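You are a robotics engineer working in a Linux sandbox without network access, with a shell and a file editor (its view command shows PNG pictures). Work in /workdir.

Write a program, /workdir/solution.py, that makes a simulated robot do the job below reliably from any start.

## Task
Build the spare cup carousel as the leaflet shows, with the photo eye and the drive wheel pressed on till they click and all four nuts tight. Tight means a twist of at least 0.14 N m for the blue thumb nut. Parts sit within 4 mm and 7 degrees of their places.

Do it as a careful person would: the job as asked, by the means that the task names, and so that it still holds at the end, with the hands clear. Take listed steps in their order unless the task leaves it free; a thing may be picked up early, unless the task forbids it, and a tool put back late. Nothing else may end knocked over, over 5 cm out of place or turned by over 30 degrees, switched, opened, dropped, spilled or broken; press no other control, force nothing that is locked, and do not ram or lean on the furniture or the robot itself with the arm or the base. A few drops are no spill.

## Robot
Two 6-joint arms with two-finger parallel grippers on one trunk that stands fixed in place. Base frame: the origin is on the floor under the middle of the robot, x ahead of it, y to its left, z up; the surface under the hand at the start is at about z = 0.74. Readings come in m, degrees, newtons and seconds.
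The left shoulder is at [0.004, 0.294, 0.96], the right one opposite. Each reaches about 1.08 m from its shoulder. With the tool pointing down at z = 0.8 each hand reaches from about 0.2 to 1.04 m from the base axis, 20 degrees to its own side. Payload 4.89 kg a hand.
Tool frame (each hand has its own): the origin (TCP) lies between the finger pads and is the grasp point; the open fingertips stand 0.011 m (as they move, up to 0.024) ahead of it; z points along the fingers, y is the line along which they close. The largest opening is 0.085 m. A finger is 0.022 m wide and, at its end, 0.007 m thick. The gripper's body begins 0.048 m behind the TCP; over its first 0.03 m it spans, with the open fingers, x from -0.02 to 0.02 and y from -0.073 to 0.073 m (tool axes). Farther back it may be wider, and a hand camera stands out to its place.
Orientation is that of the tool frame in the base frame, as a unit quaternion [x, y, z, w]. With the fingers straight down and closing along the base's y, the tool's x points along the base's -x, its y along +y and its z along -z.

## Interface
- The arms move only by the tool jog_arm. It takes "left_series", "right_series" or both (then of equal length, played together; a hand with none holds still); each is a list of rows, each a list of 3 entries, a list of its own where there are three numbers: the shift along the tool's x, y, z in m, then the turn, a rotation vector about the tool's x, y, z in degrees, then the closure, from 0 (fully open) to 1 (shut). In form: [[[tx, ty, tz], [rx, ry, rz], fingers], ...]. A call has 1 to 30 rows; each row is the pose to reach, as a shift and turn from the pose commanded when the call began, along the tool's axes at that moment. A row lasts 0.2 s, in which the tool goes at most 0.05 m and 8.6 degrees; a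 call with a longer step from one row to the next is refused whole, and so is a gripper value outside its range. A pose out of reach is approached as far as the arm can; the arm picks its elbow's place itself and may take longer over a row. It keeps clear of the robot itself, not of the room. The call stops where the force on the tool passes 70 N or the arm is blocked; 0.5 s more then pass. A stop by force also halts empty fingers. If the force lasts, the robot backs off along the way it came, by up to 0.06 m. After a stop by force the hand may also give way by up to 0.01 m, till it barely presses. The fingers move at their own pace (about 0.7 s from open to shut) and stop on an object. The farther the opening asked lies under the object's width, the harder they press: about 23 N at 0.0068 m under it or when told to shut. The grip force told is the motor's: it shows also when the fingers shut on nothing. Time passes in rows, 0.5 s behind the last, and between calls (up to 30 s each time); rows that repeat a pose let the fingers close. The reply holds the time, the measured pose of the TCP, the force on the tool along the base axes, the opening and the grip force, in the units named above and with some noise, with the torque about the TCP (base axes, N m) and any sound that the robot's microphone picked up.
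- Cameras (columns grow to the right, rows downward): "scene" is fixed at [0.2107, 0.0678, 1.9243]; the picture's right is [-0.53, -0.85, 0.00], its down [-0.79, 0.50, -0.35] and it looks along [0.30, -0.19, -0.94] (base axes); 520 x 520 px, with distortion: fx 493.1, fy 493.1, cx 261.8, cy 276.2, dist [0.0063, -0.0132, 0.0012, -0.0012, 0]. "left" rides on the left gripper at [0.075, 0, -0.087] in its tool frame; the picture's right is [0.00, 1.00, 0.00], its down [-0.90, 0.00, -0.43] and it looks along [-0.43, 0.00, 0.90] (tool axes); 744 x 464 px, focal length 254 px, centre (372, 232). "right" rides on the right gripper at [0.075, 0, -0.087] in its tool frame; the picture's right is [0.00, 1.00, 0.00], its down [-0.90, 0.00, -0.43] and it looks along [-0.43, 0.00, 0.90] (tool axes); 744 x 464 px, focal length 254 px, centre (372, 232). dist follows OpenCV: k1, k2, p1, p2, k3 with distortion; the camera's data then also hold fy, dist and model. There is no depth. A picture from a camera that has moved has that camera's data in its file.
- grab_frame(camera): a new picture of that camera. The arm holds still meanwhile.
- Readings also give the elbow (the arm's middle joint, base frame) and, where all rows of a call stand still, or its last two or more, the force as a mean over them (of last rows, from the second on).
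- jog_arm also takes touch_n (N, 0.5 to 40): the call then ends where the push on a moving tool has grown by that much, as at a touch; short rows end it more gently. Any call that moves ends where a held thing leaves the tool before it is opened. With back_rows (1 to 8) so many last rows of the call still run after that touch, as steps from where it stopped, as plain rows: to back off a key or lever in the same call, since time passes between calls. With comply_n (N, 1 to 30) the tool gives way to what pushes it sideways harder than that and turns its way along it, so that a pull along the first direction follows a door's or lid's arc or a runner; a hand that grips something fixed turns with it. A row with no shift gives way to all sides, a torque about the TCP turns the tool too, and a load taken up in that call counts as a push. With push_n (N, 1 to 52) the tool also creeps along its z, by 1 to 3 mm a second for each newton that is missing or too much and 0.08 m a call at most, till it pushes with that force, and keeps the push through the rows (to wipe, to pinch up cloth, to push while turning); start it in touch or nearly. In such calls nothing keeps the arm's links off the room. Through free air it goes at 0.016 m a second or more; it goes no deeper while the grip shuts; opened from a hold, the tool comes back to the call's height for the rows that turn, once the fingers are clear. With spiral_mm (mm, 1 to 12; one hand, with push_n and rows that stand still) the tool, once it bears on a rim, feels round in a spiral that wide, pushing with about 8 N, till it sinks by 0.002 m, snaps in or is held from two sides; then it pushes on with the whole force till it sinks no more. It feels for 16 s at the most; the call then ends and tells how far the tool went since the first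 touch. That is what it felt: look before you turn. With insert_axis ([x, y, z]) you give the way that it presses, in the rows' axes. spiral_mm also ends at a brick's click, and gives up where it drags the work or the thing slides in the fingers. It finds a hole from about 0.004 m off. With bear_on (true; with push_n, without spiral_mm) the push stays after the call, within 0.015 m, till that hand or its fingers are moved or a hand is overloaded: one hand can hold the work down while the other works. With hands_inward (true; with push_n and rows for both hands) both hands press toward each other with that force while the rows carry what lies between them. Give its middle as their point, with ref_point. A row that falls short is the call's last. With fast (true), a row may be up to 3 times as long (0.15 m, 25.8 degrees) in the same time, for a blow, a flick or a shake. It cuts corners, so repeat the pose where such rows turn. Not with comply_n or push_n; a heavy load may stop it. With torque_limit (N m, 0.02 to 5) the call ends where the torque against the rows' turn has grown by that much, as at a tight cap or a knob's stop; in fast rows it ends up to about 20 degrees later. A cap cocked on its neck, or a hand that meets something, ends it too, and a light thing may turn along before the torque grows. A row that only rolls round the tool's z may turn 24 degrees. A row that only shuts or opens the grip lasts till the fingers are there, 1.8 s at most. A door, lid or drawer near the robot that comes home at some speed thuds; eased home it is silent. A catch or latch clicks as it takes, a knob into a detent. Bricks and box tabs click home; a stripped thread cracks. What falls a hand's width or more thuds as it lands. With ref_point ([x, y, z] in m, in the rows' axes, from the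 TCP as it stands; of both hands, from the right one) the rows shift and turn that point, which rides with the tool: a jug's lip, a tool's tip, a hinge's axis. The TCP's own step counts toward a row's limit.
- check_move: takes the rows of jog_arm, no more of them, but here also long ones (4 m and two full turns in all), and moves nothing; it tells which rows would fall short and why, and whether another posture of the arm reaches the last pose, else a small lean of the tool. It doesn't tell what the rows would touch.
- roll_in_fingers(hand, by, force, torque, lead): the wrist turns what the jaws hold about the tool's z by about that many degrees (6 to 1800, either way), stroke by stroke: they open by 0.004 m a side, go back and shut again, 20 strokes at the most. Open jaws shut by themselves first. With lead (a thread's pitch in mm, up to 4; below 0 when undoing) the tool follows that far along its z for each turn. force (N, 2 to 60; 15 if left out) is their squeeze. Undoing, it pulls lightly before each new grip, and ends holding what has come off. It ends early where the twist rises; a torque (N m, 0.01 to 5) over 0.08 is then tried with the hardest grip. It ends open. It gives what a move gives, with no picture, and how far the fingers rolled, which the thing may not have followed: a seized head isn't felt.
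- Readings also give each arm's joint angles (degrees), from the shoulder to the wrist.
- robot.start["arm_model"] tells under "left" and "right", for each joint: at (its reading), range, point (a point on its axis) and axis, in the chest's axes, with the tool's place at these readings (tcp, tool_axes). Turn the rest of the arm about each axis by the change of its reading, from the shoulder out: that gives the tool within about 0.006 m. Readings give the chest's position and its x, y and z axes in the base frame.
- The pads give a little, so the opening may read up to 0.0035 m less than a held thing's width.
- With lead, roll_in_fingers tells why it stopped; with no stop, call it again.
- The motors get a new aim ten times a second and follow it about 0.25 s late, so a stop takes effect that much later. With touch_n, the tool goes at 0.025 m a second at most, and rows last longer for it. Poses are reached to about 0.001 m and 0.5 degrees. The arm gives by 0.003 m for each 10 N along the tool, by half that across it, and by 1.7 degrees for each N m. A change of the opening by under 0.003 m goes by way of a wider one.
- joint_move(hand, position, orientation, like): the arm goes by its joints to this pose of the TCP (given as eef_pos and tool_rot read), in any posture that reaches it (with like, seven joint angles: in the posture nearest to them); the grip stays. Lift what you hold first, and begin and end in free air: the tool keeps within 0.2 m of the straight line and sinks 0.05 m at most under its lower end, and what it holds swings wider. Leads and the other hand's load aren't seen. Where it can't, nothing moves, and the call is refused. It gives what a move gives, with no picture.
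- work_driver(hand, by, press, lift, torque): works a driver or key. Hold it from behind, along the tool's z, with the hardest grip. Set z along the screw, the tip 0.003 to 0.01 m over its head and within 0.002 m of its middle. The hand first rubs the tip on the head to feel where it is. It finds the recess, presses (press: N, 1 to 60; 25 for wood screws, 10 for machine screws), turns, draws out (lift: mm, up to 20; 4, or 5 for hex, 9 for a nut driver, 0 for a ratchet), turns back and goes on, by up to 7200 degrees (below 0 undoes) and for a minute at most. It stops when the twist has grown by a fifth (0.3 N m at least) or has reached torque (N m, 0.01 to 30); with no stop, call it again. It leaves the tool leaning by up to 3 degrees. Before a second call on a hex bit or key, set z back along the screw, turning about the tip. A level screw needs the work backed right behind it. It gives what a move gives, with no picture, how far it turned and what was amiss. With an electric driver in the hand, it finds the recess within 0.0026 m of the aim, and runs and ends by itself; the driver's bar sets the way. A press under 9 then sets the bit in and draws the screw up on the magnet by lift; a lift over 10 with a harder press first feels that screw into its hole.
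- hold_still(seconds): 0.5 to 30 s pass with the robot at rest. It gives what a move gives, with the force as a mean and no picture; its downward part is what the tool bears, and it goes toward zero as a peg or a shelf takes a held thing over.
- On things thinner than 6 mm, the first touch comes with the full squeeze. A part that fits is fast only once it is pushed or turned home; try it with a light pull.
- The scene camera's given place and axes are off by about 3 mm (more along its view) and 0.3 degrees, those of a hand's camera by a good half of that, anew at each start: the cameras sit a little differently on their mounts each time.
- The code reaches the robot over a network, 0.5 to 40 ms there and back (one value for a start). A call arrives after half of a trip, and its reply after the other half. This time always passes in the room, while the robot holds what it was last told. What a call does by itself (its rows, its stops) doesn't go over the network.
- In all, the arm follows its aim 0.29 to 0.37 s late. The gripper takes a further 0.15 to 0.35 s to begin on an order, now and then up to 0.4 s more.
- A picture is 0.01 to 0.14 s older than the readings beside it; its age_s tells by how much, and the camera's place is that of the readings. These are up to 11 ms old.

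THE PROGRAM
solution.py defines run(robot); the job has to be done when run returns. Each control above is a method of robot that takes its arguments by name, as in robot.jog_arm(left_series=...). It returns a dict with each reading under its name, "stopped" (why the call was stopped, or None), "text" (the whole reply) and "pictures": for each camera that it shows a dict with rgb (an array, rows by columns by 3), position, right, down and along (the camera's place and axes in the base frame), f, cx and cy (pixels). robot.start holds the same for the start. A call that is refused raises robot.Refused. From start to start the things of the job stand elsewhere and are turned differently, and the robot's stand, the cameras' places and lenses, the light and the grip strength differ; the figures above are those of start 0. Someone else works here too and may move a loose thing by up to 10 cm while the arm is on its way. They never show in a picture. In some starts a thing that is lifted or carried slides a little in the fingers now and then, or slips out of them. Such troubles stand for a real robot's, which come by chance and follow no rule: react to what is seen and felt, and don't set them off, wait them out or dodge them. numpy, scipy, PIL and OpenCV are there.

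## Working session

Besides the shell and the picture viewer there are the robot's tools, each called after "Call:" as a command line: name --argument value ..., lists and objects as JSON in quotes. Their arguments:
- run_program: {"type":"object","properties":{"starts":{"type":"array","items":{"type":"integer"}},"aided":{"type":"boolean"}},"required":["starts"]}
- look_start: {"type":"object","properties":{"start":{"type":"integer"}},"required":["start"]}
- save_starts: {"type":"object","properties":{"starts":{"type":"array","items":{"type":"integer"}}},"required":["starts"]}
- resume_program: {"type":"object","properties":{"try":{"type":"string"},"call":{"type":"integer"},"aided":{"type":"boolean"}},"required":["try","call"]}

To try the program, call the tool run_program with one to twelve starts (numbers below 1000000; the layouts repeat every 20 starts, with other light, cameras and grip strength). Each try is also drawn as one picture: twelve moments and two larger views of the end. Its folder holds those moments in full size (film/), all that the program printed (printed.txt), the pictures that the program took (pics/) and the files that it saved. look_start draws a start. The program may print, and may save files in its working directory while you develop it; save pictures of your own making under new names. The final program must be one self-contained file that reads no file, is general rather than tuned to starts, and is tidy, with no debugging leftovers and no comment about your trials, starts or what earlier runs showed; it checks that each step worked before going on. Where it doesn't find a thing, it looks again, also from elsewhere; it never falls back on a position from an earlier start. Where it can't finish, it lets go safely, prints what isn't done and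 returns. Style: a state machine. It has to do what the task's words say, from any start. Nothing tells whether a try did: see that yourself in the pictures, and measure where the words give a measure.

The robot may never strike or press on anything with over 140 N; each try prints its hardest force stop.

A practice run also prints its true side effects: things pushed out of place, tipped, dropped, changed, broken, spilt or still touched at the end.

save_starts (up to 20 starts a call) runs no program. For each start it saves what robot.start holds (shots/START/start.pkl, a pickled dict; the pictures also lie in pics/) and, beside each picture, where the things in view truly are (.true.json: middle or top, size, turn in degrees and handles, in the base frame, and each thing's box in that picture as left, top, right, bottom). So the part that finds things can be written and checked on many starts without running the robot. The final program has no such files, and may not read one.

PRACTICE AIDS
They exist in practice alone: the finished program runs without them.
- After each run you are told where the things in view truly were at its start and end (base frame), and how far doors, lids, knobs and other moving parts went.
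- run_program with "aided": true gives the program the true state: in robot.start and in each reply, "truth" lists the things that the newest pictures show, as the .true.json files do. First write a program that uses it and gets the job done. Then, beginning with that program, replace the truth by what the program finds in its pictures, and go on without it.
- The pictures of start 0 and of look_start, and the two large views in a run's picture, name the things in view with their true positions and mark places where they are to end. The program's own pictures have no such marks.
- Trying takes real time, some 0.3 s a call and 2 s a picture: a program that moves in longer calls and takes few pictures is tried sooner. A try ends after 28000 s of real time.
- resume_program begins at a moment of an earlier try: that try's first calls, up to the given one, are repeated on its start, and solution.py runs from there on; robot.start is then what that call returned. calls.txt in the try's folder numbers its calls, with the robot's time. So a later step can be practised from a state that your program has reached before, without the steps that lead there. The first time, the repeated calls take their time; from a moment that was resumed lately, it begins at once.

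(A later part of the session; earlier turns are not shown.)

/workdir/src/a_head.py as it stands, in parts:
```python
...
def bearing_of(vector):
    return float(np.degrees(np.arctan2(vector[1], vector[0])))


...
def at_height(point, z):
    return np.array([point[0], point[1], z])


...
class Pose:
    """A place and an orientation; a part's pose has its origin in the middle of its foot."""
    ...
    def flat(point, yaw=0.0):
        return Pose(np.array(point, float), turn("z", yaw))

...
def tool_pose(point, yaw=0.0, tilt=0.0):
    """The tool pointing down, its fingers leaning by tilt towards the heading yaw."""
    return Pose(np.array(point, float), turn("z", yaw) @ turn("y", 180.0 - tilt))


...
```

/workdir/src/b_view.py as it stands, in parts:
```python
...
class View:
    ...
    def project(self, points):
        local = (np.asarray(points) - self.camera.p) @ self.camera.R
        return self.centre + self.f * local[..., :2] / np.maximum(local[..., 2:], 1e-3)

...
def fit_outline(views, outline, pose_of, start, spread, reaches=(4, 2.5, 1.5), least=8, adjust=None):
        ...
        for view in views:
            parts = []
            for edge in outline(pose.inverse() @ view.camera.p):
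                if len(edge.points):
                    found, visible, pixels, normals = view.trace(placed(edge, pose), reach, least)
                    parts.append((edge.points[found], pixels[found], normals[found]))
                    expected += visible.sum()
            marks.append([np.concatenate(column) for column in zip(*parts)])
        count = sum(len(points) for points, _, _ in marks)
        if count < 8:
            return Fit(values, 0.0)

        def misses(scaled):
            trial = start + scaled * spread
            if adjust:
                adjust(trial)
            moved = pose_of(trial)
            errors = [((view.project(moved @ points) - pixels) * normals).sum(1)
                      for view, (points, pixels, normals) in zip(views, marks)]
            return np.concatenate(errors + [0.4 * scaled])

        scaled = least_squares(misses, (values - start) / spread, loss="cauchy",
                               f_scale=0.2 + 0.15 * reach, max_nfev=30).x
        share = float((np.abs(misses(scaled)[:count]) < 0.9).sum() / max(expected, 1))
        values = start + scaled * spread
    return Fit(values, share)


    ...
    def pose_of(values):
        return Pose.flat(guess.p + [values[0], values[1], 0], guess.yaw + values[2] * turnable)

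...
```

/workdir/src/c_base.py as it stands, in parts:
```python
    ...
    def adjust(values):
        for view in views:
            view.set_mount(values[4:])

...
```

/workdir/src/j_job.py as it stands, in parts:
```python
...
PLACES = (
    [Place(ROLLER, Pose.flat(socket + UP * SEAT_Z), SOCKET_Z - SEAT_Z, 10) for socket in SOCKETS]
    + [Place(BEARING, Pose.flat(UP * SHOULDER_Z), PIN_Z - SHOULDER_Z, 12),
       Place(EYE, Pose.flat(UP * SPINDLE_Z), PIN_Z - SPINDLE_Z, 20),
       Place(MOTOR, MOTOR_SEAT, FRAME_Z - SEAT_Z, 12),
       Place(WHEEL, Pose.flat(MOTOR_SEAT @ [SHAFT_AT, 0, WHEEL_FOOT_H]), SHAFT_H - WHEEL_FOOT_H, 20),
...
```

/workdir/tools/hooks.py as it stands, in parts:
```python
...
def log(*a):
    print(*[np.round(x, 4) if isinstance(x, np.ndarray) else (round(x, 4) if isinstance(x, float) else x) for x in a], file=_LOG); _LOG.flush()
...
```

```bash
cd /workdir; cat src/j_job.py src/z_run.py; for f in tools/build.sh tools/dbuild.sh tools/hooks.py tools/lg.sh tools/dev.py tools/show.py /tmp/m3.py; do echo "#### $f"; cat $f; done
```

```text
# ---------------------------------------------------------------- the job

@dataclass(eq=False)
class Place:
    """Where a part goes, in the frame of the base or of the deck.

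    entry is how far above that it first meets its mate, and push the force that takes it home.
    The fingers can follow it down to short above its seat.
    """
    kind: Kind
    pose: Pose
    entry: float = 0.0
    push: float = 0.0
    on_deck: bool = False
    short: float = 0.0


MOTOR_SEAT = Pose.flat([*FRAME_AT, SEAT_Z], -90.0)
PLACES = (
    [Place(ROLLER, Pose.flat(socket + UP * SEAT_Z), SOCKET_Z - SEAT_Z, 10) for socket in SOCKETS]
    + [Place(BEARING, Pose.flat(UP * SHOULDER_Z), PIN_Z - SHOULDER_Z, 12),
       Place(EYE, Pose.flat(UP * SPINDLE_Z), PIN_Z - SPINDLE_Z, 20),
       Place(MOTOR, MOTOR_SEAT, FRAME_Z - SEAT_Z, 12),
       Place(WHEEL, Pose.flat(MOTOR_SEAT @ [SHAFT_AT, 0, WHEEL_FOOT_H]), SHAFT_H - WHEEL_FOOT_H, 20),
       Place(DECK, Pose.flat(UP * DECK_FOOT_Z), SPINDLE_Z + EYE.height - DECK_FOOT_Z, 15),
       Place(RING, Pose.flat(UP * DECK_H), STUD_H - DECK_H, 10, True, BOSS_H - DECK_H - RING.gap)]
    + [Place(NUT, Pose.flat(stud + UP * (DECK_H + RING_H)), STUD_H - DECK_H - RING_H, 8, True) for stud in STUDS]
    + [Place(PANE, Pose.flat(PANE_R * heading(angle) + UP * DECK_H, angle), RAIL_H - DECK_H, 10, True)
       for angle in (60.0, 0.0, -60.0)])

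# Where the hands look over the bench from, as offsets from the spindle.
SURVEY = {"right": ((0.0, -0.40), (0.17, -0.42)), "left": ((0.0, 0.33),)}
SEARCH = box_corners((-0.10, 0.08, 0.26), (-0.50, -0.32, -0.14, 0.14, 0.32, 0.50), (0.0,))
MOST_MISHAPS = 12


class Job:
    """The state machine.  Each state is a method that does one thing and gives the next state."""

    def __init__(self, robot):
        self.link = Link(robot)
        self.arms = [Arm(self.link, name) for name in HANDS]
        self.bench = None
        self.todo = list(PLACES)
        self.thing = None
        self.move = None
        self.goal = None
        self.lookouts = []
        self.mishaps = 0
        self.tries = 0

    def run(self, state):
        while state:
            try:
                state = state()
            except Failure as failure:
                print(f"Mishap: {failure}")
                self.mishaps += 1
                state = self.recover if self.mishaps <= MOST_MISHAPS and self.bench else self.give_up

    # ------------------------------------------------------------ helpers

    @property
    def place(self):
        return self.todo[0]

    @property
    def deck(self):
        return next(thing for thing in self.bench.fitted if thing.kind is DECK)

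    def seat(self, place):
        """The pose in which a part ends at the place, as the working arm measures it."""
        return (self.deck.pose if place.on_deck else self.arm.base) @ place.pose

    def use(self, arm):
        """Gives the bench to one arm; the other one gets out of its way."""
        for other in self.arms:
            if other is not arm and np.linalg.norm(other.tool.p - other.park.p) > 0.02:
                other.travel(other.park, self.bench)
        self.arm = arm

    def look(self, large=()):
        """Takes a picture with the working hand; gives it and the loose parts seen in it."""
        view = self.arm.take_picture()
        view.balance(bench_gains(view, self.bench.base, self.arm.gains))
        self.arm.gains = view.gains
        return view, self.bench.note(view, self.arm.held, large)

    def look_down_at(self, point, large):
        arm = self.arm
        arm.closure = 0.0
        yaw = bearing_of(point - arm.linkage.root)
        arm.travel(arm.within_reach(tool_pose(point, yaw, -10.0)), self.bench)
        return self.look(large)

    def plan(self, thing, goal):
        arms = sorted(self.arms, key=lambda arm: arm is not self.arm)
        target = self.seat(goal).raised(1.3 * goal.short)
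        return plan_move(self.bench, arms, thing, target, TILTS[:1] if goal.on_deck and goal.kind is NUT else TILTS)

    def plan_stopover(self, thing):
        """A place to set a thing down at, from which it can be taken to its seat, and the move there."""
        kind = thing.kind
        if kind is PANE:
            stops = self.todo[1:]
        else:
            stops = [Place(kind, self.arm.base.inverse() @ Pose.flat(spot, yaw))
                     for spot in self.bench.free_spots(thing)[:15] for yaw in np.arange(0.0, kind.period or 1.0, 90.0)]
        for stop in stops:
            move = self.plan(Thing(kind, self.seat(stop)), self.place) and self.plan(thing, stop)
            if move:
                return move, stop
        return None, None

    # ------------------------------------------------------------ getting to know the bench

    def locate(self):
        views = [arm.view_of(self.link.reply) for arm in self.arms]
        base, score = spot_base(views)
        base, share = fit_flat(views, base_outline, base, True, least=15)
        for arm, view in zip(self.arms, views):
            arm.gains = bench_gains(view, base, bench_gains(view, base, None))
            view.balance(arm.gains)
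        self.bench = Bench(base, spot_leaflet(views, base)[0])
        for view in views:
            self.bench.note(view)
        return self.survey

    def survey(self):
        for arm in self.arms[::-1]:
            self.use(arm)
            for offset in SURVEY[arm.name]:
                self.look_down_at(self.bench.base @ [*offset, 1.0], (DECK, RING, PANE))
            self.calibrate()
        self.bench.base = self.arm.base
        walls = [moved(columns(PANE_LINE, 0.02, RACK_WALL_Z - RACK_Z), pane.pose) for pane in self.bench.all_of(PANE)]
        self.bench.rack = np.vstack([self.bench.rack] + walls)
        return self.choose

    def calibrate(self):
        arm, base, views = self.arm, self.bench.base, []
        outward = unit(at_height(base.p - arm.linkage.root, 0.0))
        for yaw, z in ((-100.0, 0.90), (0.0, 0.96), (100.0, 0.90)):
            pose = tool_pose(at_height(base.p - 0.02 * outward, z), bearing_of(outward) + yaw)
            arm.travel(arm.within_reach(pose), self.bench)
            views.append(arm.take_picture())
        arm.mount, arm.base, share = fit_mount(views, base)
        log('cal', arm.name, share, mm(arm.mount), mm(arm.base.p), arm.base.yaw)
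        for view in views:
            view.balance(bench_gains(view, base, arm.gains))
            self.bench.note(view)

    def search(self):
        """Looks over the bench, one spot at a time."""
        kind = self.place.kind
        if not self.lookouts:
            near = self.thing.pose.p if self.thing and self.thing.kind is kind else self.arm.tool.p
            self.lookouts = sorted(self.bench.base @ (SEARCH + UP * 0.95), key=lambda spot: apart(spot, near))
        spot = self.lookouts.pop(0)
        self.use(min(self.arms, key=lambda arm: apart(arm.linkage.root, spot) - 0.1 * (arm is self.arm)))
        self.look_down_at(spot, () if kind.colour else (kind,))
        if not self.lookouts and not self.bench.all_of(kind):
            raise Failure(f"no {kind.name} is to be seen")
        return self.choose

    # ------------------------------------------------------------ fetching a part

    def choose(self):
        if not self.todo:
            return self.finish
        things = self.bench.all_of(self.place.kind)
        if not things:
            return self.search
        self.lookouts, self.tries = [], 0
        options = [(self.plan(thing, self.place), thing) for thing in things]
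        options = sorted((option for option in options if option[0]), key=lambda option: option[0].cost)
        if options:
            (self.move, self.thing), self.goal = options[0], self.place
            return self.approach
        for self.thing in things:
            self.move, self.goal = self.plan_stopover(self.thing)
            if self.move:
                return self.approach
        raise Failure(f"no hand can get at the {self.place.kind.name}")

    def approach(self):
        """Goes over the part and looks at it; plans anew if it isn't where it was thought to be."""
        thing, kind, arm = self.thing, self.thing.kind, self.move.arm
        self.use(arm)
        arm.set_opening(open_width(kind))
        hover = (self.move.source @ self.move.grip).raised(kind.hover)
        arm.travel(hover, self.bench)
        view, seen = self.look()
        if not kind.colour:
            sighting = refit(view, thing)
            if sighting:
                thing.pose, thing.blur = sighting.pose, sighting.blur
            seen = [thing] if sighting else self.bench.note(view, large=(kind,))
        if thing not in seen:
            if thing in self.bench.loose:
                self.bench.loose.remove(thing)
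            raise Failure(f"the {kind.name} isn't where it was")
        self.move = self.plan(thing, self.goal)
        if not self.move:
            return self.choose
        again = (self.move.source @ self.move.grip).raised(kind.hover)
        if self.move.arm is arm and apart(again.p, hover.p) < 0.012 and angle_between(again, hover) < 20:
            return self.grasp
        return self.approach

    def grasp(self):
        arm, thing, kind = self.arm, self.thing, self.thing.kind
        goal = self.move.source @ self.move.grip
        over = goal.raised(kind.height - kind.gap + 0.005)
        arm.move(over, 0.01)
        arm.settle(over, 0.002)
        if arm.move(goal, 0.005, touch_n=5) and arm.tool.p[2] > goal.p[2] + 0.002:
            raise Failure(f"the fingers met something at the {kind.name}")
        arm.settle(goal, 0.0012)
        pose = arm.tool.inverse() @ self.move.source
        pose.p[1] = self.move.grip.inverse().p[1]
        arm.set_opening(0.0)
        if abs(arm.opening - kind.width) > 0.003:
            raise Failure(f"the fingers didn't close on the {kind.name}")
        self.bench.loose.remove(thing)
        arm.load = Thing(kind, pose)
        return self.carry

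    # ------------------------------------------------------------ putting it in

    def target(self):
        """The seat of the part in the hand, turned as it was planned."""
        return min(self.goal.kind.turns(self.seat(self.goal)), key=lambda pose: angle_between(pose, self.move.target))

    def carry(self):
        arm = self.arm
        arm.travel((self.target() @ arm.load.pose.inverse()).raised(self.goal.entry + 0.008), self.bench)
        return self.aim if self.goal.entry else self.insert

    def aim(self):
        """Measures the held part and its seat in one picture."""
        arm, kind = self.arm, self.goal.kind
        view, _ = self.look()
        pose, share = fit_held(view, arm.load, [0.003, 0.002, 0.00003, 0.02, 0.02, 1.0 if kind.period else 0.02])
        free, free_share = fit_held(view, arm.load, [0.004, 0.002, 0.004, 0.5, 3.0, 1.0 if kind.period else 0.02])
        log('held', mm(pose.p - arm.load.pose.p), share, 'free', mm(free.p - arm.load.pose.p), Rotation.from_matrix(free.R @ arm.load.pose.R.T).as_rotvec(degrees=True).round(1), free_share)
        if share > 0.5:
            arm.load.pose = pose
        if kind is not PANE:
            view.free &= ~view.hull_mask(silhouette(view, arm.held, 0.001))
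        if self.goal.on_deck:
            pose, share = fit_flat([view], deck_outline, self.deck.pose, True, least=6)
            log('deck', mm(pose.p - self.deck.pose.p), pose.yaw, share)
            if share > 0.5:
                self.deck.pose = pose
        elif kind is not DECK:
            pose, share = fit_flat([view], base_outline, arm.base, True, least=12)
            log('base', mm(pose.p - arm.base.p), pose.yaw - arm.base.yaw, share)
        return self.insert

    def above_seat(self):
        return self.arm.held.pose.p[2] - self.target().p[2] - self.goal.short

    def insert(self):
        arm, goal = self.arm, self.goal
        end = (self.target() @ arm.load.pose.inverse()).raised(goal.short)
        self.link.clicked = False
        arm.settle(end.raised(goal.entry - goal.short + 0.003), 0.001)
        arm.move(end.raised(-0.003), 0.003, touch_n=4)
        log('touch', mm(arm.held.pose.p - self.target().p))
        if goal.kind is NUT and goal.on_deck:
            return self.screw
        if goal.push and self.above_seat() > 0.002:
            arm.push_down(goal.push, 3 + 2 * self.tries)
            log('pushed', mm(arm.held.pose.p - self.target().p))
        if goal.push and self.above_seat() > 0.003:
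            self.tries += 1
            if self.tries > 2:
                raise Failure(f"the {goal.kind.name} doesn't go in")
            arm.move(end.raised(goal.entry - goal.short + 0.008), 0.005)
            return self.aim
        return self.press if goal.kind in (EYE, WHEEL) and goal.push else self.release

    def press(self):
        self.arm.push_down(self.goal.push)
        log('clicked', self.link.clicked, mm(self.above_seat()))
        return self.release

    def screw(self):
        return self.release

    def release(self):
        arm, kind = self.arm, self.goal.kind
        arm.set_opening(open_width(kind))
        arm.load = None
        self.thing = Thing(kind, self.target(), 1.0)
        (self.bench.fitted if self.goal is self.place else self.bench.loose).append(self.thing)
        arm.move(arm.tool.raised(kind.hover), 0.01)
        return self.check if self.goal is self.place else self.choose

    def check(self):
        view, _ = self.look()
        thing = self.thing
        pose, share = fit_flat([view], thing.kind.outline, thing.pose, thing.kind.period > 0, least=5)
        log('check', mm(pose.p - thing.pose.p), wrap(pose.yaw - thing.pose.yaw), share)
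        if thing.kind is DECK:
            thing.pose = pose
        self.todo.pop(0)
        return self.choose

    # ------------------------------------------------------------ ending and mishaps

    def recover(self):
        arm = self.arm
        if arm.load and abs(arm.opening - arm.load.kind.width) < 0.003:
            return self.give_up
        if arm.load:
            self.bench.loose.append(self.thing)
            self.thing.blur = 1.0
        arm.load = None
        arm.set_opening(open_width(self.place.kind))
        arm.move(arm.tool.raised(0.03), 0.01)
        self.look()
        return self.choose

    def finish(self):
        for arm in self.arms:
            arm.travel(arm.park, self.bench)
        return None

    def give_up(self):
        print("Not done:", ", ".join(place.kind.name for place in self.todo))
        return None


def run(robot):
    job = Job(robot)
    job.run(job.locate)
#### tools/build.sh
#!/bin/bash
# build.sh [extra.py]
cd /workdir; cat src/[a-y]_*.py > solution.py; if [ -n "$1" ]; then cat "$@" >> solution.py; else cat src/z_run.py >> solution.py; fi
python3 -m py_compile solution.py && wc -l solution.py
#### tools/dbuild.sh
#!/bin/bash
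# dbuild.sh main.py [state.bin]   -> dev build with hooks
cd /workdir; cat src/[a-y]_*.py > solution.py
if [ -n "$2" ]; then python3 - "$2" >> solution.py <<'P'
import sys,base64,re
print("\nSTATE=%r\nCALL0=%d\nSTATE_TAG=%r"%(base64.b64encode(open(sys.argv[1],'rb').read()).decode(),int(re.search(r'state_(\d+)',sys.argv[1]).group(1)),re.search(r'state_\d+_(\w+)',sys.argv[1]).group(1)))
P
fi
cat tools/hooks.py "$1" >> solution.py; python3 -m py_compile solution.py && wc -l solution.py
#### tools/hooks.py


# ================================================================ DEV HOOKS
import pickle, io, base64, time as _time
_LOG = open('log.txt', 'w')
_N = [CALL0 if 'CALL0' in globals() else 0]
def log(*a):
    print(*[np.round(x, 4) if isinstance(x, np.ndarray) else (round(x, 4) if isinstance(x, float) else x) for x in a], file=_LOG); _LOG.flush()
def mm(x): return np.round(np.asarray(x, float) * 1000, 1)
_call = Link.call
def _logged(self, control, **k):
    try:
        r = _call(self, control, **k)
    except Failure as f:
        log('REFUSED', control, str(f)[:300]); raise
    _N[0] += 1
    h = k.get('hand') or k.get('camera') or ('left' if 'left_series' in k else 'right')
    o = {a: b for a, b in k.items() if not a.endswith('series') and a not in ('hand', 'camera')}
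    if control != 'grab_frame':
        rows = k.get(h + '_series', [])
        R = self.reply
        extra = [l for l in r['text'].split('\n') if not l.startswith(('left_', 'right_', 'time_s', 'chest')) and 'joints allow a turn' not in l]
        log(f"  #{_N[0]} {R['time_s']:.0f}s {control[:4]} {h[0]} n{len(rows)} {o or ''} p{mm(R[h+'_eef_pos'])} F{np.round(R[h+'_ft_force'],1)} T{np.round(R[h+'_ft_torque'],2)} w{R[h+'_grip_width']*1000:.1f} g{R[h+'_gripper_force']:.0f}", ' | '.join(extra).replace('the force on the tool changed by as much as was asked; the commanded pose now lies on the row\'s line, as far along as the tool got','TOUCH')[:500])
    self.last_n = _N[0]
    return r
Link.call = _logged
def save_view(v, name, arm):
    ok, b = cv2.imencode('.png', v.raw)
    held = arm.load and (arm.load.kind.name, arm.load.pose.p, arm.load.pose.R)
    pickle.dump(dict(png=b, given=(v.given.p, v.given.R), f=v.given_f, centre=v.centre, tool=(v.tool.p, v.tool.R), opening=v.opening,
                     mount=arm.mount, held=held, base=arm.base and (arm.base.p, arm.base.R), **({'gains': arm.gains} if arm.gains is not None else {})), open(name + '.pkl', 'wb'))
_pic = Arm.take_picture
def _pic2(self):
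    v = _pic(self); save_view(v, f'v{_N[0]:03d}', self); log(f'  #{_N[0]} PIC {self.name}'); return v
Arm.take_picture = _pic2
class _P(pickle.Pickler):
    def persistent_id(self, o):
        if isinstance(o, Link): return 'LINK'
        if isinstance(o, (Kind, type)) or type(o).__name__ == 'Place':
            for n, v in globals().items():
                if v is o: return n
            if type(o).__name__ == 'Place': return ('PLACE', [p is o for p in PLACES].index(True))
        return None
def dump_state(job, tag):
    f = io.BytesIO(); _P(f).dump(job.__dict__); open(f'state_{_N[0]:03d}_{tag}.bin', 'wb').write(f.getvalue())
def load_state(robot, blob):
    link = Link(robot)
    class U(pickle.Unpickler):
        def persistent_load(self, n):
            return link if n == 'LINK' else PLACES[n[1]] if isinstance(n, tuple) else globals()[n]
    job = Job.__new__(Job); job.__dict__.update(U(io.BytesIO(base64.b64decode(blob))).load())
    return job

import traceback
def drive(job, state, stop=lambda job, state: False):
    """Job.run with logging."""
    depth = [None]
    for name in [n for n, f in vars(Job).items() if callable(f) and not n.startswith('_') and f.__code__.co_argcount == 1 and n not in ('target', 'above_seat', 'calibrate')]:
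        def wrapped(self, _f=getattr(Job, name), _n=name):
            if _n in ('choose', 'screw', 'recover', 'finish'): dump_state(self, _n)
            log('--', _n, self.todo[0].kind.name if self.todo else '', len(PLACES) - len(self.todo))
            if stop(self, _n): return None
            try: r = _f(self)
            except Failure as f: log('FAIL', str(f)[:200]); raise
            if _n == 'choose' and r and r.__name__ == 'approach':
                m = self.move; log('plan', m.arm.name, 'tilt', round(tool_tilt(m.grip)), 'cost', round(m.cost, 2), 'from', mm(m.source.p), 'lean', round(m.source.lean), 'FINAL' if self.goal is self.place else 'STOPOVER ' + str(mm(m.target.p)))
            if _n == 'survey':
                for t in self.bench.loose: log('    ', t.kind.name, mm(t.pose.p), round(t.pose.yaw), mm(t.blur))
            return r
        wrapped.__name__ = name; setattr(Job, name, wrapped)
    try: job.run(getattr(job, state))
    except Exception: log(traceback.format_exc()); print('CRASH', traceback.format_exc()[-300:])
def begin(robot):
    return (load_state(robot, STATE), STATE_TAG) if 'STATE' in globals() else (Job(robot), 'locate')
#### tools/lg.sh
#!/bin/bash
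# lg.sh [run dir or n-th last] : compact log
d=$1; [ -d "$d" ] || d=$(ls -d /workdir/runs/* | tail -${1:-1} | head -1)
sed -e "s/, 'insert_axis[^}]*//" -e 's/; the commanded pose is now the measured one//' -e 's/stopped in row/row/' -e 's/(\(right\|left\) hand)//' -e 's/  */ /g' $d/log.txt
#### tools/dev.py
import sys,glob,pickle,json,time,os
src=''.join(open(f).read() for f in sorted(glob.glob('/workdir/src/[a-y]_*.py')))
exec(compile(src,'lib','exec'))
sys.path.insert(0,'/workdir/tools')
from mont import mont
def start_views(s):
    d=pickle.load(open(f'/workdir/shots/{s}/start.pkl','rb'))
    return [View(d['pictures'][h],Pose(np.array(d[h+'_eef_pos']),Rotation.from_quat(d[h+'_tool_rot']).as_matrix()),d[h+'_grip_width'],np.zeros(7)) for h in HANDS]
def truth(s):
    T={}
    for c in ['scene','left','right']:
        for t in json.load(open(f'/workdir/shots/{s}/pics/000_{c}.true.json'))['things']: T[(t['name'],tuple(t['centre']))]=t
    return list(T.values())
def true_base(s):
    T=[t for t in truth(s) if 'pane' in t['name']]
    return np.array([T[0]['centre'][0]-0.1,max(t['centre'][1] for t in T)+0.356,0])
def load_view(path,mount=None):
    d=pickle.load(open(path if path.endswith('.pkl') else path+'.pkl','rb'))
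    R=d['given'][1]
    pic=dict(rgb=cv2.imdecode(d['png'],1),position=d['given'][0],right=R[:,0],down=R[:,1],along=R[:,2],f=d['f'],cx=d['centre'][0]+.5,cy=d['centre'][1]+.5)
    v=View(pic,Pose(*d['tool']),d['opening'],d.get('mount',np.zeros(7)) if mount is None else mount)
    if 'gains' in d: v.balance(d['gains'])
    v.extra=d
    return v
def last(n=1): return sorted(glob.glob('/workdir/runs/*'))[-n]
#### tools/show.py
exec(open('/workdir/tools/dev.py').read())
def draw(v,items,centre=None,half=70,scale=5):
    """items: list of (outline,pose)"""
    c=v.project(centre if centre is not None else items[0][1].p) if (items or centre is not None) else np.array([372,232])
    x0,y0=int(c[0]-half),int(c[1]-half)
    M=np.array([[scale,0,-x0*scale+(scale-1)/2],[0,scale,-y0*scale+(scale-1)/2]],float)
    im=cv2.warpAffine(np.ascontiguousarray(v.raw[...,::-1]),M,(int(2*half*scale),int(2*half*scale)),flags=cv2.INTER_CUBIC)
    for k,(ol,pose) in enumerate(items):
        for e in ol(pose.inverse()@v.camera.p):
            if len(e.points)==0: continue
            P=pose@e.points; vis=v.lookup(v.free,P)[1]
            for p,ok in zip(v.project(P),vis):
                q=M@[p[0],p[1],1]; cv2.circle(im,(int(round(q[0])),int(round(q[1]))),1,[(255,0,255),(255,255,0),(0,255,0)][k%3] if ok else (90,90,90),-1)
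    return im
KN={k.name:k for k in (ROLLER,BEARING,EYE,WHEEL,NUT,MOTOR,DECK,RING,PANE)}
def held_of(v):
    n,p,R=v.extra['held']; return Thing(KN[n],v.tool@Pose(p,R))
def base_of(v): return Pose(*v.extra['base'])
def mm(x): return np.round(np.asarray(x,float)*1000,1)
#### /tmp/m3.py
def screw(self):
    arm=self.arm; k=len(PLACES)-len(self.todo)-12; seat=self.target()
    def h():
        v=arm.take_picture(); v.balance(arm.gains)
        f=fit_outline([v],nut_outline,lambda x:Pose.flat(seat.p+[x[0],x[1],x[2]]),[0,0,0.004],[0.0002,0.0002,0.01],reaches=(6,3,1.5),least=5)
        log('nut height',mm(f.values),f.share)
    h()
    arm.push_down(8,3); log('pushed', mm(arm.held.pose.p - seat.p)); h()
    for i in range(8):
        r=self.link.call('roll_in_fingers',hand=arm.name,by=[360,720,1800,1800][k],force=15,torque=[0.2,0.2,0.2,0.25][k],lead=[1.0,1.0,1.25,1.5][k])
        if i==0 and k==0: log(r['text'], list(r))
        log('tool', mm(arm.held.pose.p - seat.p)); arm.closure=1-arm.opening/FULL_OPENING; h()
        if r['stopped'] or 'twist' in r['text']: break
    return self.release
Job.screw=screw
def run(robot):
    job,state=begin(robot); drive(job,state)
```

View /workdir/start0/pics/000_scene.png

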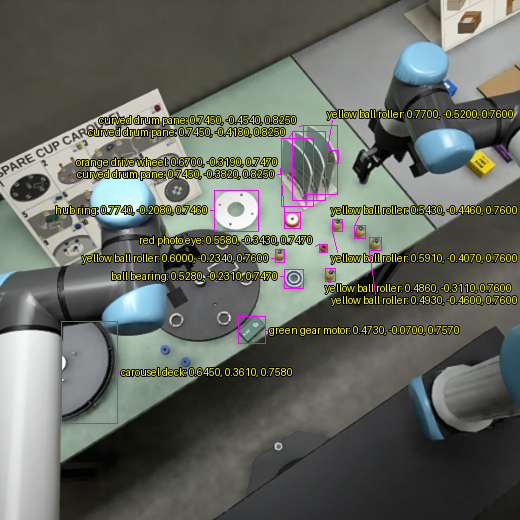

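```bash
cd /workdir; ls runs; ls runs/010_start7 | head -80 | tr '\n' ' '; grep -h "^cal" runs/*/log.txt; tools/lg.sh runs/010_start7 | tail -60
```

```text
002_start0
003_start0
004_start0
005_start0
006_start17
006_start19
006_start5
006_start9
007_start19
008_start7
009_start7
010_start7
011_start8
calls.txt film film.png log.txt pics printed.txt solution.py state_136_choose.bin state_152_choose.bin state_170_choose.bin state_177_choose.bin state_195_choose.bin state_210_choose.bin state_229_choose.bin state_246_choose.bin v139.pkl v146.pkl v152.pkl v155.pkl v164.pkl v170.pkl v173.pkl v180.pkl v189.pkl v195.pkl v198.pkl v203.pkl v210.pkl v215.pkl v224.pkl v229.pkl v232.pkl v241.pkl v246.pkl cal 0.996 [ 0.6 -0.  -1.5 -1.8  1.5 -0.8 -3.6] [594.6 -25.5   0. ] 0.0459
cal 1.0 [-0.6 -1.7  1.4  0.8 -0.6 -0.1 -2.3] [595.  -26.8   0. ] 0.1301
cal left 1.0 [-1.  -1.   1.3  5.2  1.7  0.3 -4.3] [ 5.954e+02 -2.580e+01  2.000e-01] -0.1326
cal right 1.0 [  8.6  -0.3   4.5   5.7 -46.4  94.   -2.7] [ 5.952e+02 -2.710e+01  1.000e-01] -6.0907
 #207 357s jog_ r n3 {'push_n': 25, 'spiral_mm': 3} p[595.3 -77.8 801.8] F[-0.7 -1.4 1.8] T[-0.01 -0.04 0. ] w40.0 g44 the right tool went since the first touch: [0.0, -0.0003, -0.0008] | heard: snap | row 3 : it sank and bears again, or is held from two sides
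pushed [ 0.1 -0. 4.1]
-- release
 #208 358s jog_ r n2 p[595.3 -77.8 801.8] F[0.8 0.5 0.8] T[-0.01 -0.03 0.01] w57.5 g0 
 #209 360s jog_ r n4 p[595.9 -78.3 833.1] F[-0.2 0.1 0. ] T[-0.01 0.02 0.03] w57.5 g0 
 #210 PIC right
===== deck
-- choose
-- approach
 #211 366s jog_ r n30 p[ 400.5 -519.3 1050.5] F[0.8 0.1 0.7] T[0.02 0.04 0. ] w57.5 g0 
 #212 367s jog_ r n1 p[ 400.2 -520.2 1050.6] F[0.3 1.3 0.7] T[ 0.01 -0.01 0.01] w57.5 g0 
 #213 368s jog_ l n2 p[ 398.4 520.1 1050.7] F[-0.8 -0.2 -1. ] T[-0.01 0. 0. ] w60.6 g0 
 #214 374s jog_ l n26 p[619.8 348.5 845.4] F[0.3 0.6 0. ] T[ 0.01 0.01 -0.05] w60.6 g0 
 #215 PIC left
-- grasp
 #216 376s jog_ l n5 p[622. 351.6 805.1] F[-0.3 -1.1 -0.3] T[0. 0. 0.01] w60.6 g0 
 #217 377s jog_ l n2 p[621.1 351.1 805.3] F[ 0.3 -0.1 -0.3] T[-0.03 0.02 -0.01] w60.6 g0 
 #218 378s jog_ l n2 p[621. 351. 805.4] F[ 0.3 0.1 -0.5] T[ 0.01 0.03 -0.02] w60.6 g0 
 #219 380s jog_ l n5 {'touch_n': 5} p[619.7 351.9 781.8] F[ 0. -0.6 -0.6] T[-0.01 0. -0.02] w60.6 g0 
 #220 380s jog_ l n2 p[621.4 351.1 782.2] F[-0.2 -0.1 -0.4] T[ 0.02 -0.01 0.02] w60.6 g0 
 #221 382s jog_ l n2 p[621.8 351.1 781.2] F[ 0.6 -0.7 -0.3] T[-0.01 0.01 -0.02] w60.6 g0 
 #222 384s jog_ l n2 p[621.4 351. 781.1] F[-0.1 -0.6 0.4] T[-0.01 -0.05 0.03] w43.9 g43 
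-- carry
 #223 388s jog_ l n21 p[593.6 -26.2 856.1] F[ 0.6 1.2 -6.1] T[-0.01 0.1 0.01] w43.9 g43 
 #224 PIC left
held [-0.1 -0. -0.6] 0.9333
-- insert
 #225 390s jog_ l n3 p[594.4 -24.9 850.4] F[-0.5 -0.2 -6.2] T[0.01 0.08 0. ] w43.9 g44 
 #226 393s jog_ l n11 {'touch_n': 4} p[595.6 -25.3 818.8] F[-0.8 -0.8 -3.2] T[-0.03 0.11 0.01] w43.9 g44 
touch [ 0.8 0.2 -0.8]
-- release
 #227 394s jog_ l n2 p[595.7 -25.3 817.8] F[-0.1 -0.7 0.7] T[0.02 0.03 0. ] w60.5 g0 
 #228 396s jog_ l n7 p[596.2 -25.6 880.1] F[-0.9 -0.1 -0.7] T[0.03 0.02 0.03] w60.5 g0 
 #229 PIC left
===== hub ring
-- choose
-- approach
 #230 398s jog_ l n2 p[596.2 -25.7 880.1] F[-0.1 0.3 0.1] T[ 0.02 -0.04 0.02] w57.4 g0 
 #231 401s jog_ l n15 p[ 658.6 -247.6 819.6] F[ 0.5 0.3 -0.6] T[-0.03 0.01 0.01] w57.4 g0 
 #232 PIC left
-- grasp
 #233 403s jog_ l n4 p[ 658.6 -247.9 780.8] F[-0.4 0.7 0.6] T[-0.03 0.02 0. ] w57.4 g0 
 #234 404s jog_ l n2 p[ 658.5 -247.9 780.7] F[ 0.6 0.2 -0.2] T[ 0. -0.01 0.02] w57.4 g0 
 #235 405s jog_ l n2 p[ 658.6 -247.7 780.7] F[-0.7 0.3 0.5] T[ 0.05 -0.03 0.02] w57.4 g0 
 #236 406s jog_ l n4 {'touch_n': 5} p[ 658.2 -248.2 765.2] F[ 0.1 -0.2 0.7] T[-0.01 0.01 -0.02] w57.4 g0 
 #237 407s jog_ l n2 p[ 659. -247.2 765.9] F[ 0.8 0.5 -0.1] T[-0.02 0. 0. ] w57.4 g0 
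 #238 408s jog_ l n2 p[ 659.2 -248.8 766.4] F[0.4 0.5 0.8] T[ 0.01 0.01 -0.02] w57.4 g0 
 #239 410s jog_ l n2 p[ 658.5 -248.4 765.8] F[-2.1 3.4 9.2] T[0.44 0.29 0.02] w38.9 g43 
-- carry
 #240 416s jog_ l n23 p[595.6 -64.6 848.3] F[ 0.3 0.6 -2.6] T[-0.13 -0.01 -0.01] w38.9 g43 
 #241 PIC left
held [-0.4 0.5 -0. ] 0.973
-- insert
 #242 417s jog_ l n2 p[595.5 -64.7 845.2] F[ 0.6 -0.9 -2.7] T[-0.1 0.01 -0.01] w38.9 g43 
 #243 418s jog_ l n6 {'touch_n': 4} p[594.7 -65.1 829.8] F[ 0.4 0. -1.7] T[-0.1 -0.03 -0.04] w38.9 g43 
touch [-0.4 -0. 7.3]
-- release
 #244 420s jog_ l n2 p[594.7 -65.1 829.8] F[ 0. 0.9 -0.7] T[0.03 0.01 0.05] w57.4 g0 
 #245 422s jog_ l n6 p[594.8 -65.7 883.7] F[-0.4 -0.3 -0.1] T[0.02 0.01 0.01] w57.4 g0 
 #246 PIC left
```

```bash
cd /workdir; python3 - <<'P'
import re
s=open('src/b_view.py').read()
old=s[s.index("        def misses(scaled):"):s.index("        values = start + scaled * spread\n    return Fit")]
new='''        def misses(scaled):
            trial = start + scaled * spread
            if adjust:
                adjust(trial)
            moved = pose_of(trial)
            return np.concatenate([((view.project(moved @ points) - pixels) * normals).sum(1)
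                                   for view, (points, pixels, normals) in zip(views, marks)])

        def costs(scaled, width=0.2 + 0.15 * reach):
            errors = misses(scaled) / width
            return np.concatenate([width * np.sign(errors) * np.sqrt(np.log1p(errors ** 2)), 0.4 * scaled])

        scaled = least_squares(costs, (values - start) / spread, max_nfev=30, ftol=1e-5).x
        share = float((np.abs(misses(scaled)) < 0.9).sum() / max(expected, 1))
'''
s=s.replace(old,new)
s=s.replace('''        count = sum(len(points) for points, _, _ in marks)
        if count < 8:''','''        if sum(len(points) for points, _, _ in marks) < 8:''')
open('src/b_view.py','w').write(s)
s=open('src/j_job.py').read()
s=s.replace('''        for yaw, z in ((-100.0, 0.90), (0.0, 0.96), (100.0, 0.90)):
            pose = tool_pose(at_height(base.p - 0.02 * outward, z), bearing_of(outward) + yaw)
''','''        for yaw, offset in ((-100.0, (-0.03, 0.045, 0.90)), (0.0, (0.02, 0.0, 0.95)), (100.0, (-0.03, -0.045, 0.90))):
            pose = Pose.flat(base.p, bearing_of(outward)) @ tool_pose(offset, yaw)
''')
open('src/j_job.py','w').write(s)
s=open('tools/hooks.py').read()
s=s.replace('''log('--', _n, self.todo[0].kind.name if self.todo else '', len(PLACES) - len(self.todo))''','''log('--', _n, self.todo[0].kind.name if self.todo else '', len(PLACES) - len(self.todo), *(['wall', round(_time.time()) % 100000] if _n in ('locate', 'choose', 'finish') else []))''')
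open('tools/hooks.py','w').write(s)
P
tools/dbuild.sh /tmp/m3.py
```

```text
1640 solution.py
```

Call:
run_program --starts '[0,1]'

```text
start 0: the program ran to its end; ended at 1533 s after 342 calls; force stops 0; side effects: spare pane2 is still touched; picture: runs/012_start0/film.png
truly, at the start (base frame, m): yellow ball roller middle [0.77, -0.52, 0.76], turned -32.0 degrees; yellow ball roller middle [0.543, -0.446, 0.76], turned -40.0 degrees; yellow ball roller middle [0.591, -0.407, 0.76], turned -104.0 degrees; yellow ball roller middle [0.486, -0.311, 0.76], turned 32.0 degrees; yellow ball roller middle [0.493, -0.46, 0.76], turned 49.0 degrees; yellow ball roller middle [0.6, -0.234, 0.76], turned -49.0 degrees; ball bearing middle [0.528, -0.231, 0.747], turned 123.0 degrees; green gear motor middle [0.473, -0.07, 0.757], turned 100.0 degrees; carousel deck middle [0.645, 0.361, 0.758], turned 133.0 degrees; hub ring middle [0.774, -0.208, 0.746], turned 85.0 degrees; curved drum pane middle [0.745, -0.382, 0.825], turned 0.0 degrees; curved drum pane middle [0.745, -0.418, 0.825], turned 0.0 degrees; curved drum pane middle [0.745, -0.454, 0.825], turned 0.0 degrees; red photo eye middle [0.558, -0.343, 0.747], turned 66.0 degrees; orange drive wheel middle [0.67, -0.319, 0.747], turned -106.0 degrees; blue thumb nut middle [0.665, -0.551, 0.747], turned 147.0 degrees
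truly, at the end (base frame, m): carousel deck middle [0.644, -0.027, 0.796], turned -85.0 degrees; hub ring middle [0.645, -0.027, 0.801], turned 95.0 degrees; curved drum pane middle [0.745, -0.382, 0.825], turned 0.0 degrees; curved drum pane middle [0.745, -0.418, 0.825], turned 0.0 degrees; curved drum pane middle [0.67, 0.092, 0.892], turned 167.0 degrees; red photo eye middle [0.645, -0.026, 0.801], turned 97.0 degrees; blue thumb nut middle [0.673, 0.009, 0.814], turned -166.0 degrees; blue thumb nut middle [0.679, -0.057, 0.814], turned 114.0 degrees; blue thumb nut middle [0.608, 0.003, 0.814], turned 78.0 degrees; blue thumb nut middle [0.543, 0.132, 0.747], turned 127.0 degrees; carousel leaflet middle [0.964, 0.051, 0.873], turned -90.0 degrees
Mishap: the drum pane doesn't go in
Not done: drum pane, drum pane, drum pane

start 1: the program ran to its end; ended at 1104 s after 363 calls; force stops 0; side effects: spare pane1 is still touched; picture: runs/012_start1/film.png
truly, at the start (base frame, m): yellow ball roller middle [0.579, -0.263, 0.76], turned -159.0 degrees; yellow ball roller middle [0.429, -0.486, 0.76], turned 120.0 degrees; yellow ball roller middle [0.694, -0.476, 0.76], turned -139.0 degrees; yellow ball roller middle [0.498, -0.445, 0.76], turned 94.0 degrees; yellow ball roller middle [0.874, -0.364, 0.76], turned 20.0 degrees; yellow ball roller middle [0.437, -0.174, 0.76], turned -159.0 degrees; ball bearing middle [0.531, -0.124, 0.747], turned 149.0 degrees; green gear motor middle [0.475, -0.38, 0.757], turned -75.0 degrees; carousel deck middle [0.644, 0.474, 0.758], turned 72.0 degrees; hub ring middle [0.679, -0.162, 0.746], turned 11.0 degrees; curved drum pane middle [0.695, -0.282, 0.825], turned 0.0 degrees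; curved drum pane middle [0.695, -0.318, 0.825], turned 0.0 degrees; curved drum pane middle [0.695, -0.354, 0.825], turned 0.0 degrees; red photo eye middle [0.77, 0.019, 0.747], turned 150.0 degrees; orange drive wheel middle [0.434, -0.034, 0.747], turned -117.0 degrees; blue thumb nut middle [0.554, -0.186, 0.747], turned 162.0 degrees
truly, at the end (base frame, m): yellow ball roller middle [0.652, 0.174, 0.772], turned -180.0 degrees; yellow ball roller middle [0.537, 0.174, 0.772], turned -79.0 degrees; yellow ball roller middle [0.48, 0.074, 0.772], turned 153.0 degrees; ball bearing middle [0.595, 0.074, 0.785], turned 100.0 degrees; carousel deck middle [0.594, 0.073, 0.796], turned -103.0 degrees; hub ring middle [0.594, 0.073, 0.801], turned 76.0 degrees; curved drum pane middle [0.695, -0.282, 0.825], turned 0.0 degrees; curved drum pane middle [0.66, 0.17, 0.892], turned 146.0 degrees; curved drum pane middle [0.695, -0.354, 0.825], turned 0.0 degrees; red photo eye middle [0.595, 0.074, 0.801], turned -167.0 degrees; blue thumb nut middle [0.531, 0.151, 0.805], turned -66.0 degrees; blue thumb nut middle [0.516, 0.039, 0.802], turned -154.0 degrees; blue thumb nut middle [0.618, 0.034, 0.814], turned -32.0 degrees; blue thumb nut middle [0.633, 0.097, 0.814], turned -172.0 degrees; carousel leaflet middle [0.949, 0.019, 0.873], turned -81.0 degrees
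Mishap: the drum pane isn't where it was
Mishap: the drum pane isn't where it was
Mishap: the drum pane isn't where it was
Mishap: the drum pane isn't where it was
Mishap: the drum pane isn't where it was
Mishap: the drum pane doesn't go in
Not done: drum pane, drum pane, drum pane
```

```bash
cd /workdir; for s in 0 1; do grep -E "wall|^cal|^check|^held|^base|^deck|^touch|^pushed|clicked|FAIL" runs/012_start$s/log.txt | cut -c1-150 | sed -n '1,6p'; grep wall runs/012_start$s/log.txt | tail -1; done; tools/lg.sh runs/012_start0 | awk '/-- screw/{f=1} f' | cut -c1-420 | head -70
```

```text
-- locate ball roller 0 wall 68167
cal left 0.9878 [-0.6  1.8  0.3 -4.  -2.   1.5  0.1] [644.7 -26.3   0. ] -0.1305
cal right 0.9973 [ 1.  -0.4 -2.7  1.8  1.3  2.1 -0.5] [644.3 -25.4  -0. ] -0.0692
-- choose ball roller 0 wall 68235
held [ 0.5  0.7 -0. ] 0.8718 free [0.  0.7 1.5] [-0.3  1.2  0. ] 0.878
base [-0.   0.3  0. ] -0.0087 0.9459
-- choose drum pane 16 wall 70623
-- locate ball roller 0 wall 68170
cal left 0.9986 [ 0.3  1.8  0.5 -2.3  3.9  3.1  1. ] [594.7  74.2   0. ] -0.297
cal right 0.9986 [ 0.9 -0.1 -1.1 -4.   0.2  1.2  0.5] [ 5.958e+02  7.330e+01 -1.000e-01] -0.1759
-- choose ball roller 0 wall 68241
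held [ 0.1 -0.8  0. ] 1.0 free [-1.1 -0.8  2.8] [ 0.3  1.1 -0. ] 0.9778
base [-0.2  0.7  0. ] -0.0058 0.9469
-- choose drum pane 16 wall 70048
-- screw thumb nut 12
 #220 PIC right
nut height [ 0.3 -0.3 5.7] 0.5
 #221 462s jog_ r n3 {'push_n': 8, 'spiral_mm': 3} p[675.5 8.1 839. ] F[1.4 0. 1. ] T[-0.05 0.01 -0.04] w21.1 g22 the right tool went since the first touch: [-0.0026, 0.0006, -0.0014] | row 3 : it sank and bears again, or is held from two sides
pushed [-2.3 0.3 4.4]
 #222 PIC right
nut height [-0.5 1.1 5.1] 0.6
 #223 491s roll r n0 {'by': 360, 'force': 15, 'torque': 0.2, 'lead': 1.0} p[675.5 7.9 838.1] F[-0.4 0.3 1. ] T[ 0.03 -0.01 0. ] w32.5 g0 fingers rolled: 360.0 | strokes: 4
time_s: 491.1
left_eef_pos: [0.4006, 0.5198, 1.0492]
left_tool_rot: [0.001, 1.0, 0.002, 0.0]
left_ft_force: [0.2, -0.3, -0.3]
left_mean force: [0.12, -0.03, 0.11]
left_ft_torque: [0.04, -0.01, 0.0]
left_grip_width: 0.0623
left_gripper_force: 0.0
left_joint angles: [-38.4, -21.9, 0.0, 121.2, 99.4, 90.2, -38.5]
left_elbow: [-0.0589, 0.3149, 1.354]
right_eef_pos: [0.6755, 0.0079, 0.8381]
right_tool_rot: [-0.26, 0.966, -0.006, -0.002]
right_ft_force: [-0.4, 0.3, 1.0]
right_mean force: [-0.29, 0.07, -0.18]
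right_ft_torque: [0.03, -0.01, 0.0]
right_grip_width: 0.0325
right_gripper_force: 0.1
right_joint angles: [24.7, 43.8, 0.0, 74.4, 117.9, 90.6, -5.4]
right_elbow: [0.3251, -0.2914, 1.2671]
chest position: [0.0, -0.0002, 0.9602]
chest axes: [[1.0, 0.0, 0.0], [0.0, 1.0, 0.0], [0.0, 0.0, 1.0]]
fingers rolled: 360.0
strokes: 4 ['stopped', 'text', 'time_s', 'left_eef_pos', 'left_tool_rot', 'left_ft_force', 'left_mean force', 'left_ft_torque', 'left_grip_width', 'left_gripper_force', 'left_joint angles', 'left_elbow', 'right_eef_pos', 'right_tool_rot', 'right_ft_force', 'right_mean force', 'right_ft_torque', 'right_grip_width', 'right_gripper_force', 'right_joint angles', 'right_elbow', 'chest position', 'chest axes', 'fingers rol
tool [-2.2 -0.1 3.5]
 #224 PIC right
nut height [-0.6 0.8 2.9] 0.6974
 #225 521s roll r n0 {'by': 360, 'force': 15, 'torque': 0.2, 'lead': 1.0} p[675.9 7.5 838. ] F[-0.5 -0.6 -0.4] T[0.01 0.02 0.01] w32.5 g0 fingers rolled: 360.0 | strokes: 4
tool [-1.8 -0.7 3.4]
 #226 PIC right
nut height [-0.2 0.3 0.9] 0.7105
 #227 550s roll r n0 {'by': 360, 'force': 15, 'torque': 0.2, 'lead': 1.0} p[676.5 7. 837.4] F[-0.1 -0.6 -0.7] T[-0.02 -0.01 0. ] w32.5 g0 fingers rolled: 360.0 | strokes: 4
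tool [-1. -1.4 2.8]
 #228 PIC right
nut height [-0. -0.3 0.2] 0.6711
 #229 580s roll r n0 {'by': 360, 'force': 15, 'torque': 0.2, 'lead': 1.0} p[676.2 7.3 836.4] F[-1. -0.7 0.3] T[ 0.02 -0.03 0.02] w32.5 g0 fingers rolled: 360.0 | strokes: 4
tool [-1. -1.3 1.8]
 #230 PIC right
nut height [ 0.1 -0.2 -1.2] 0.6184
 #231 610s roll r n0 {'by': 360, 'force': 15, 'torque': 0.2, 'lead': 1.0} p[676.1 7. 836. ] F[-0.4 0.2 -0.8] T[-0.02 0.01 0.01] w32.5 g0 fingers rolled: 360.0 | strokes: 4
tool [-1. -1.8 1.4]
 #232 PIC right
nut height [ 0.3 -0.6 -2.5] 0.6316
 #233 639s roll r n0 {'by': 360, 'force': 15, 'torque': 0.2, 'lead': 1.0} p[677.3 7.7 835.6] F[ 0.6 0.7 -0.9] T[-0.01 0.02 -0.01] w32.5 g0 fingers rolled: 360.0 | strokes: 4
tool [ 0.3 -1.3 1. ]
 #234 PIC right
nut height [ 0.3 -0.7 -2.1] 0.6316
 #235 652s roll r n0 {'by': 360, 'force': 15, 'torque': 0.2, 'lead': 1.0} p[677.6 6.6 836.1] F[-0.2 0.2 -0.2] T[-0.01 0.01 0.02] w32.5 g0 fingers rolled: 0.0 | strokes: 2 | stopped: the twist at the wrist rose to the torque asked for
tool [ 0.9 -2.2 1.5]
 #236 PIC right
nut height [ 0.4 -1.3 2.4] 0.2237
-- release thumb nut 12
 #237 653s jog_ r n2 p[677.6 6.6 836.1] F[-1. -0.9 0.6] T[0. 0.01 0.01] w39.3 g0 
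 #238 655s jog_ r n4 p[677.6 6.9 866.9] F[0.2 0. 0. ] T[-0.02 -0.02 0. ] w39.3 g0 
-- check thumb nut 12
 #239 PIC right
check [-0.3 -2.3 0. ] 0.0 0.7368
-- choose thumb nut 13 wall 69217
plan right tilt 0 cost 0.82 from [489.3 107.1 740. ] lean 0 FINAL
-- approach thumb nut 13
 #240 656s jog_ r n2 p[677.7 6.8 866.8] F[0.2 0.4 1.1] T[ 0.03 -0.02 -0.04] w39.3 g0 
 #241 660s jog_ r n15 p[489.6 106.4 799.6] F[-0.4 -0.1 -0.7] T[0.01 0.05 0.01] w39.3 g0 
 #242 PIC right
```

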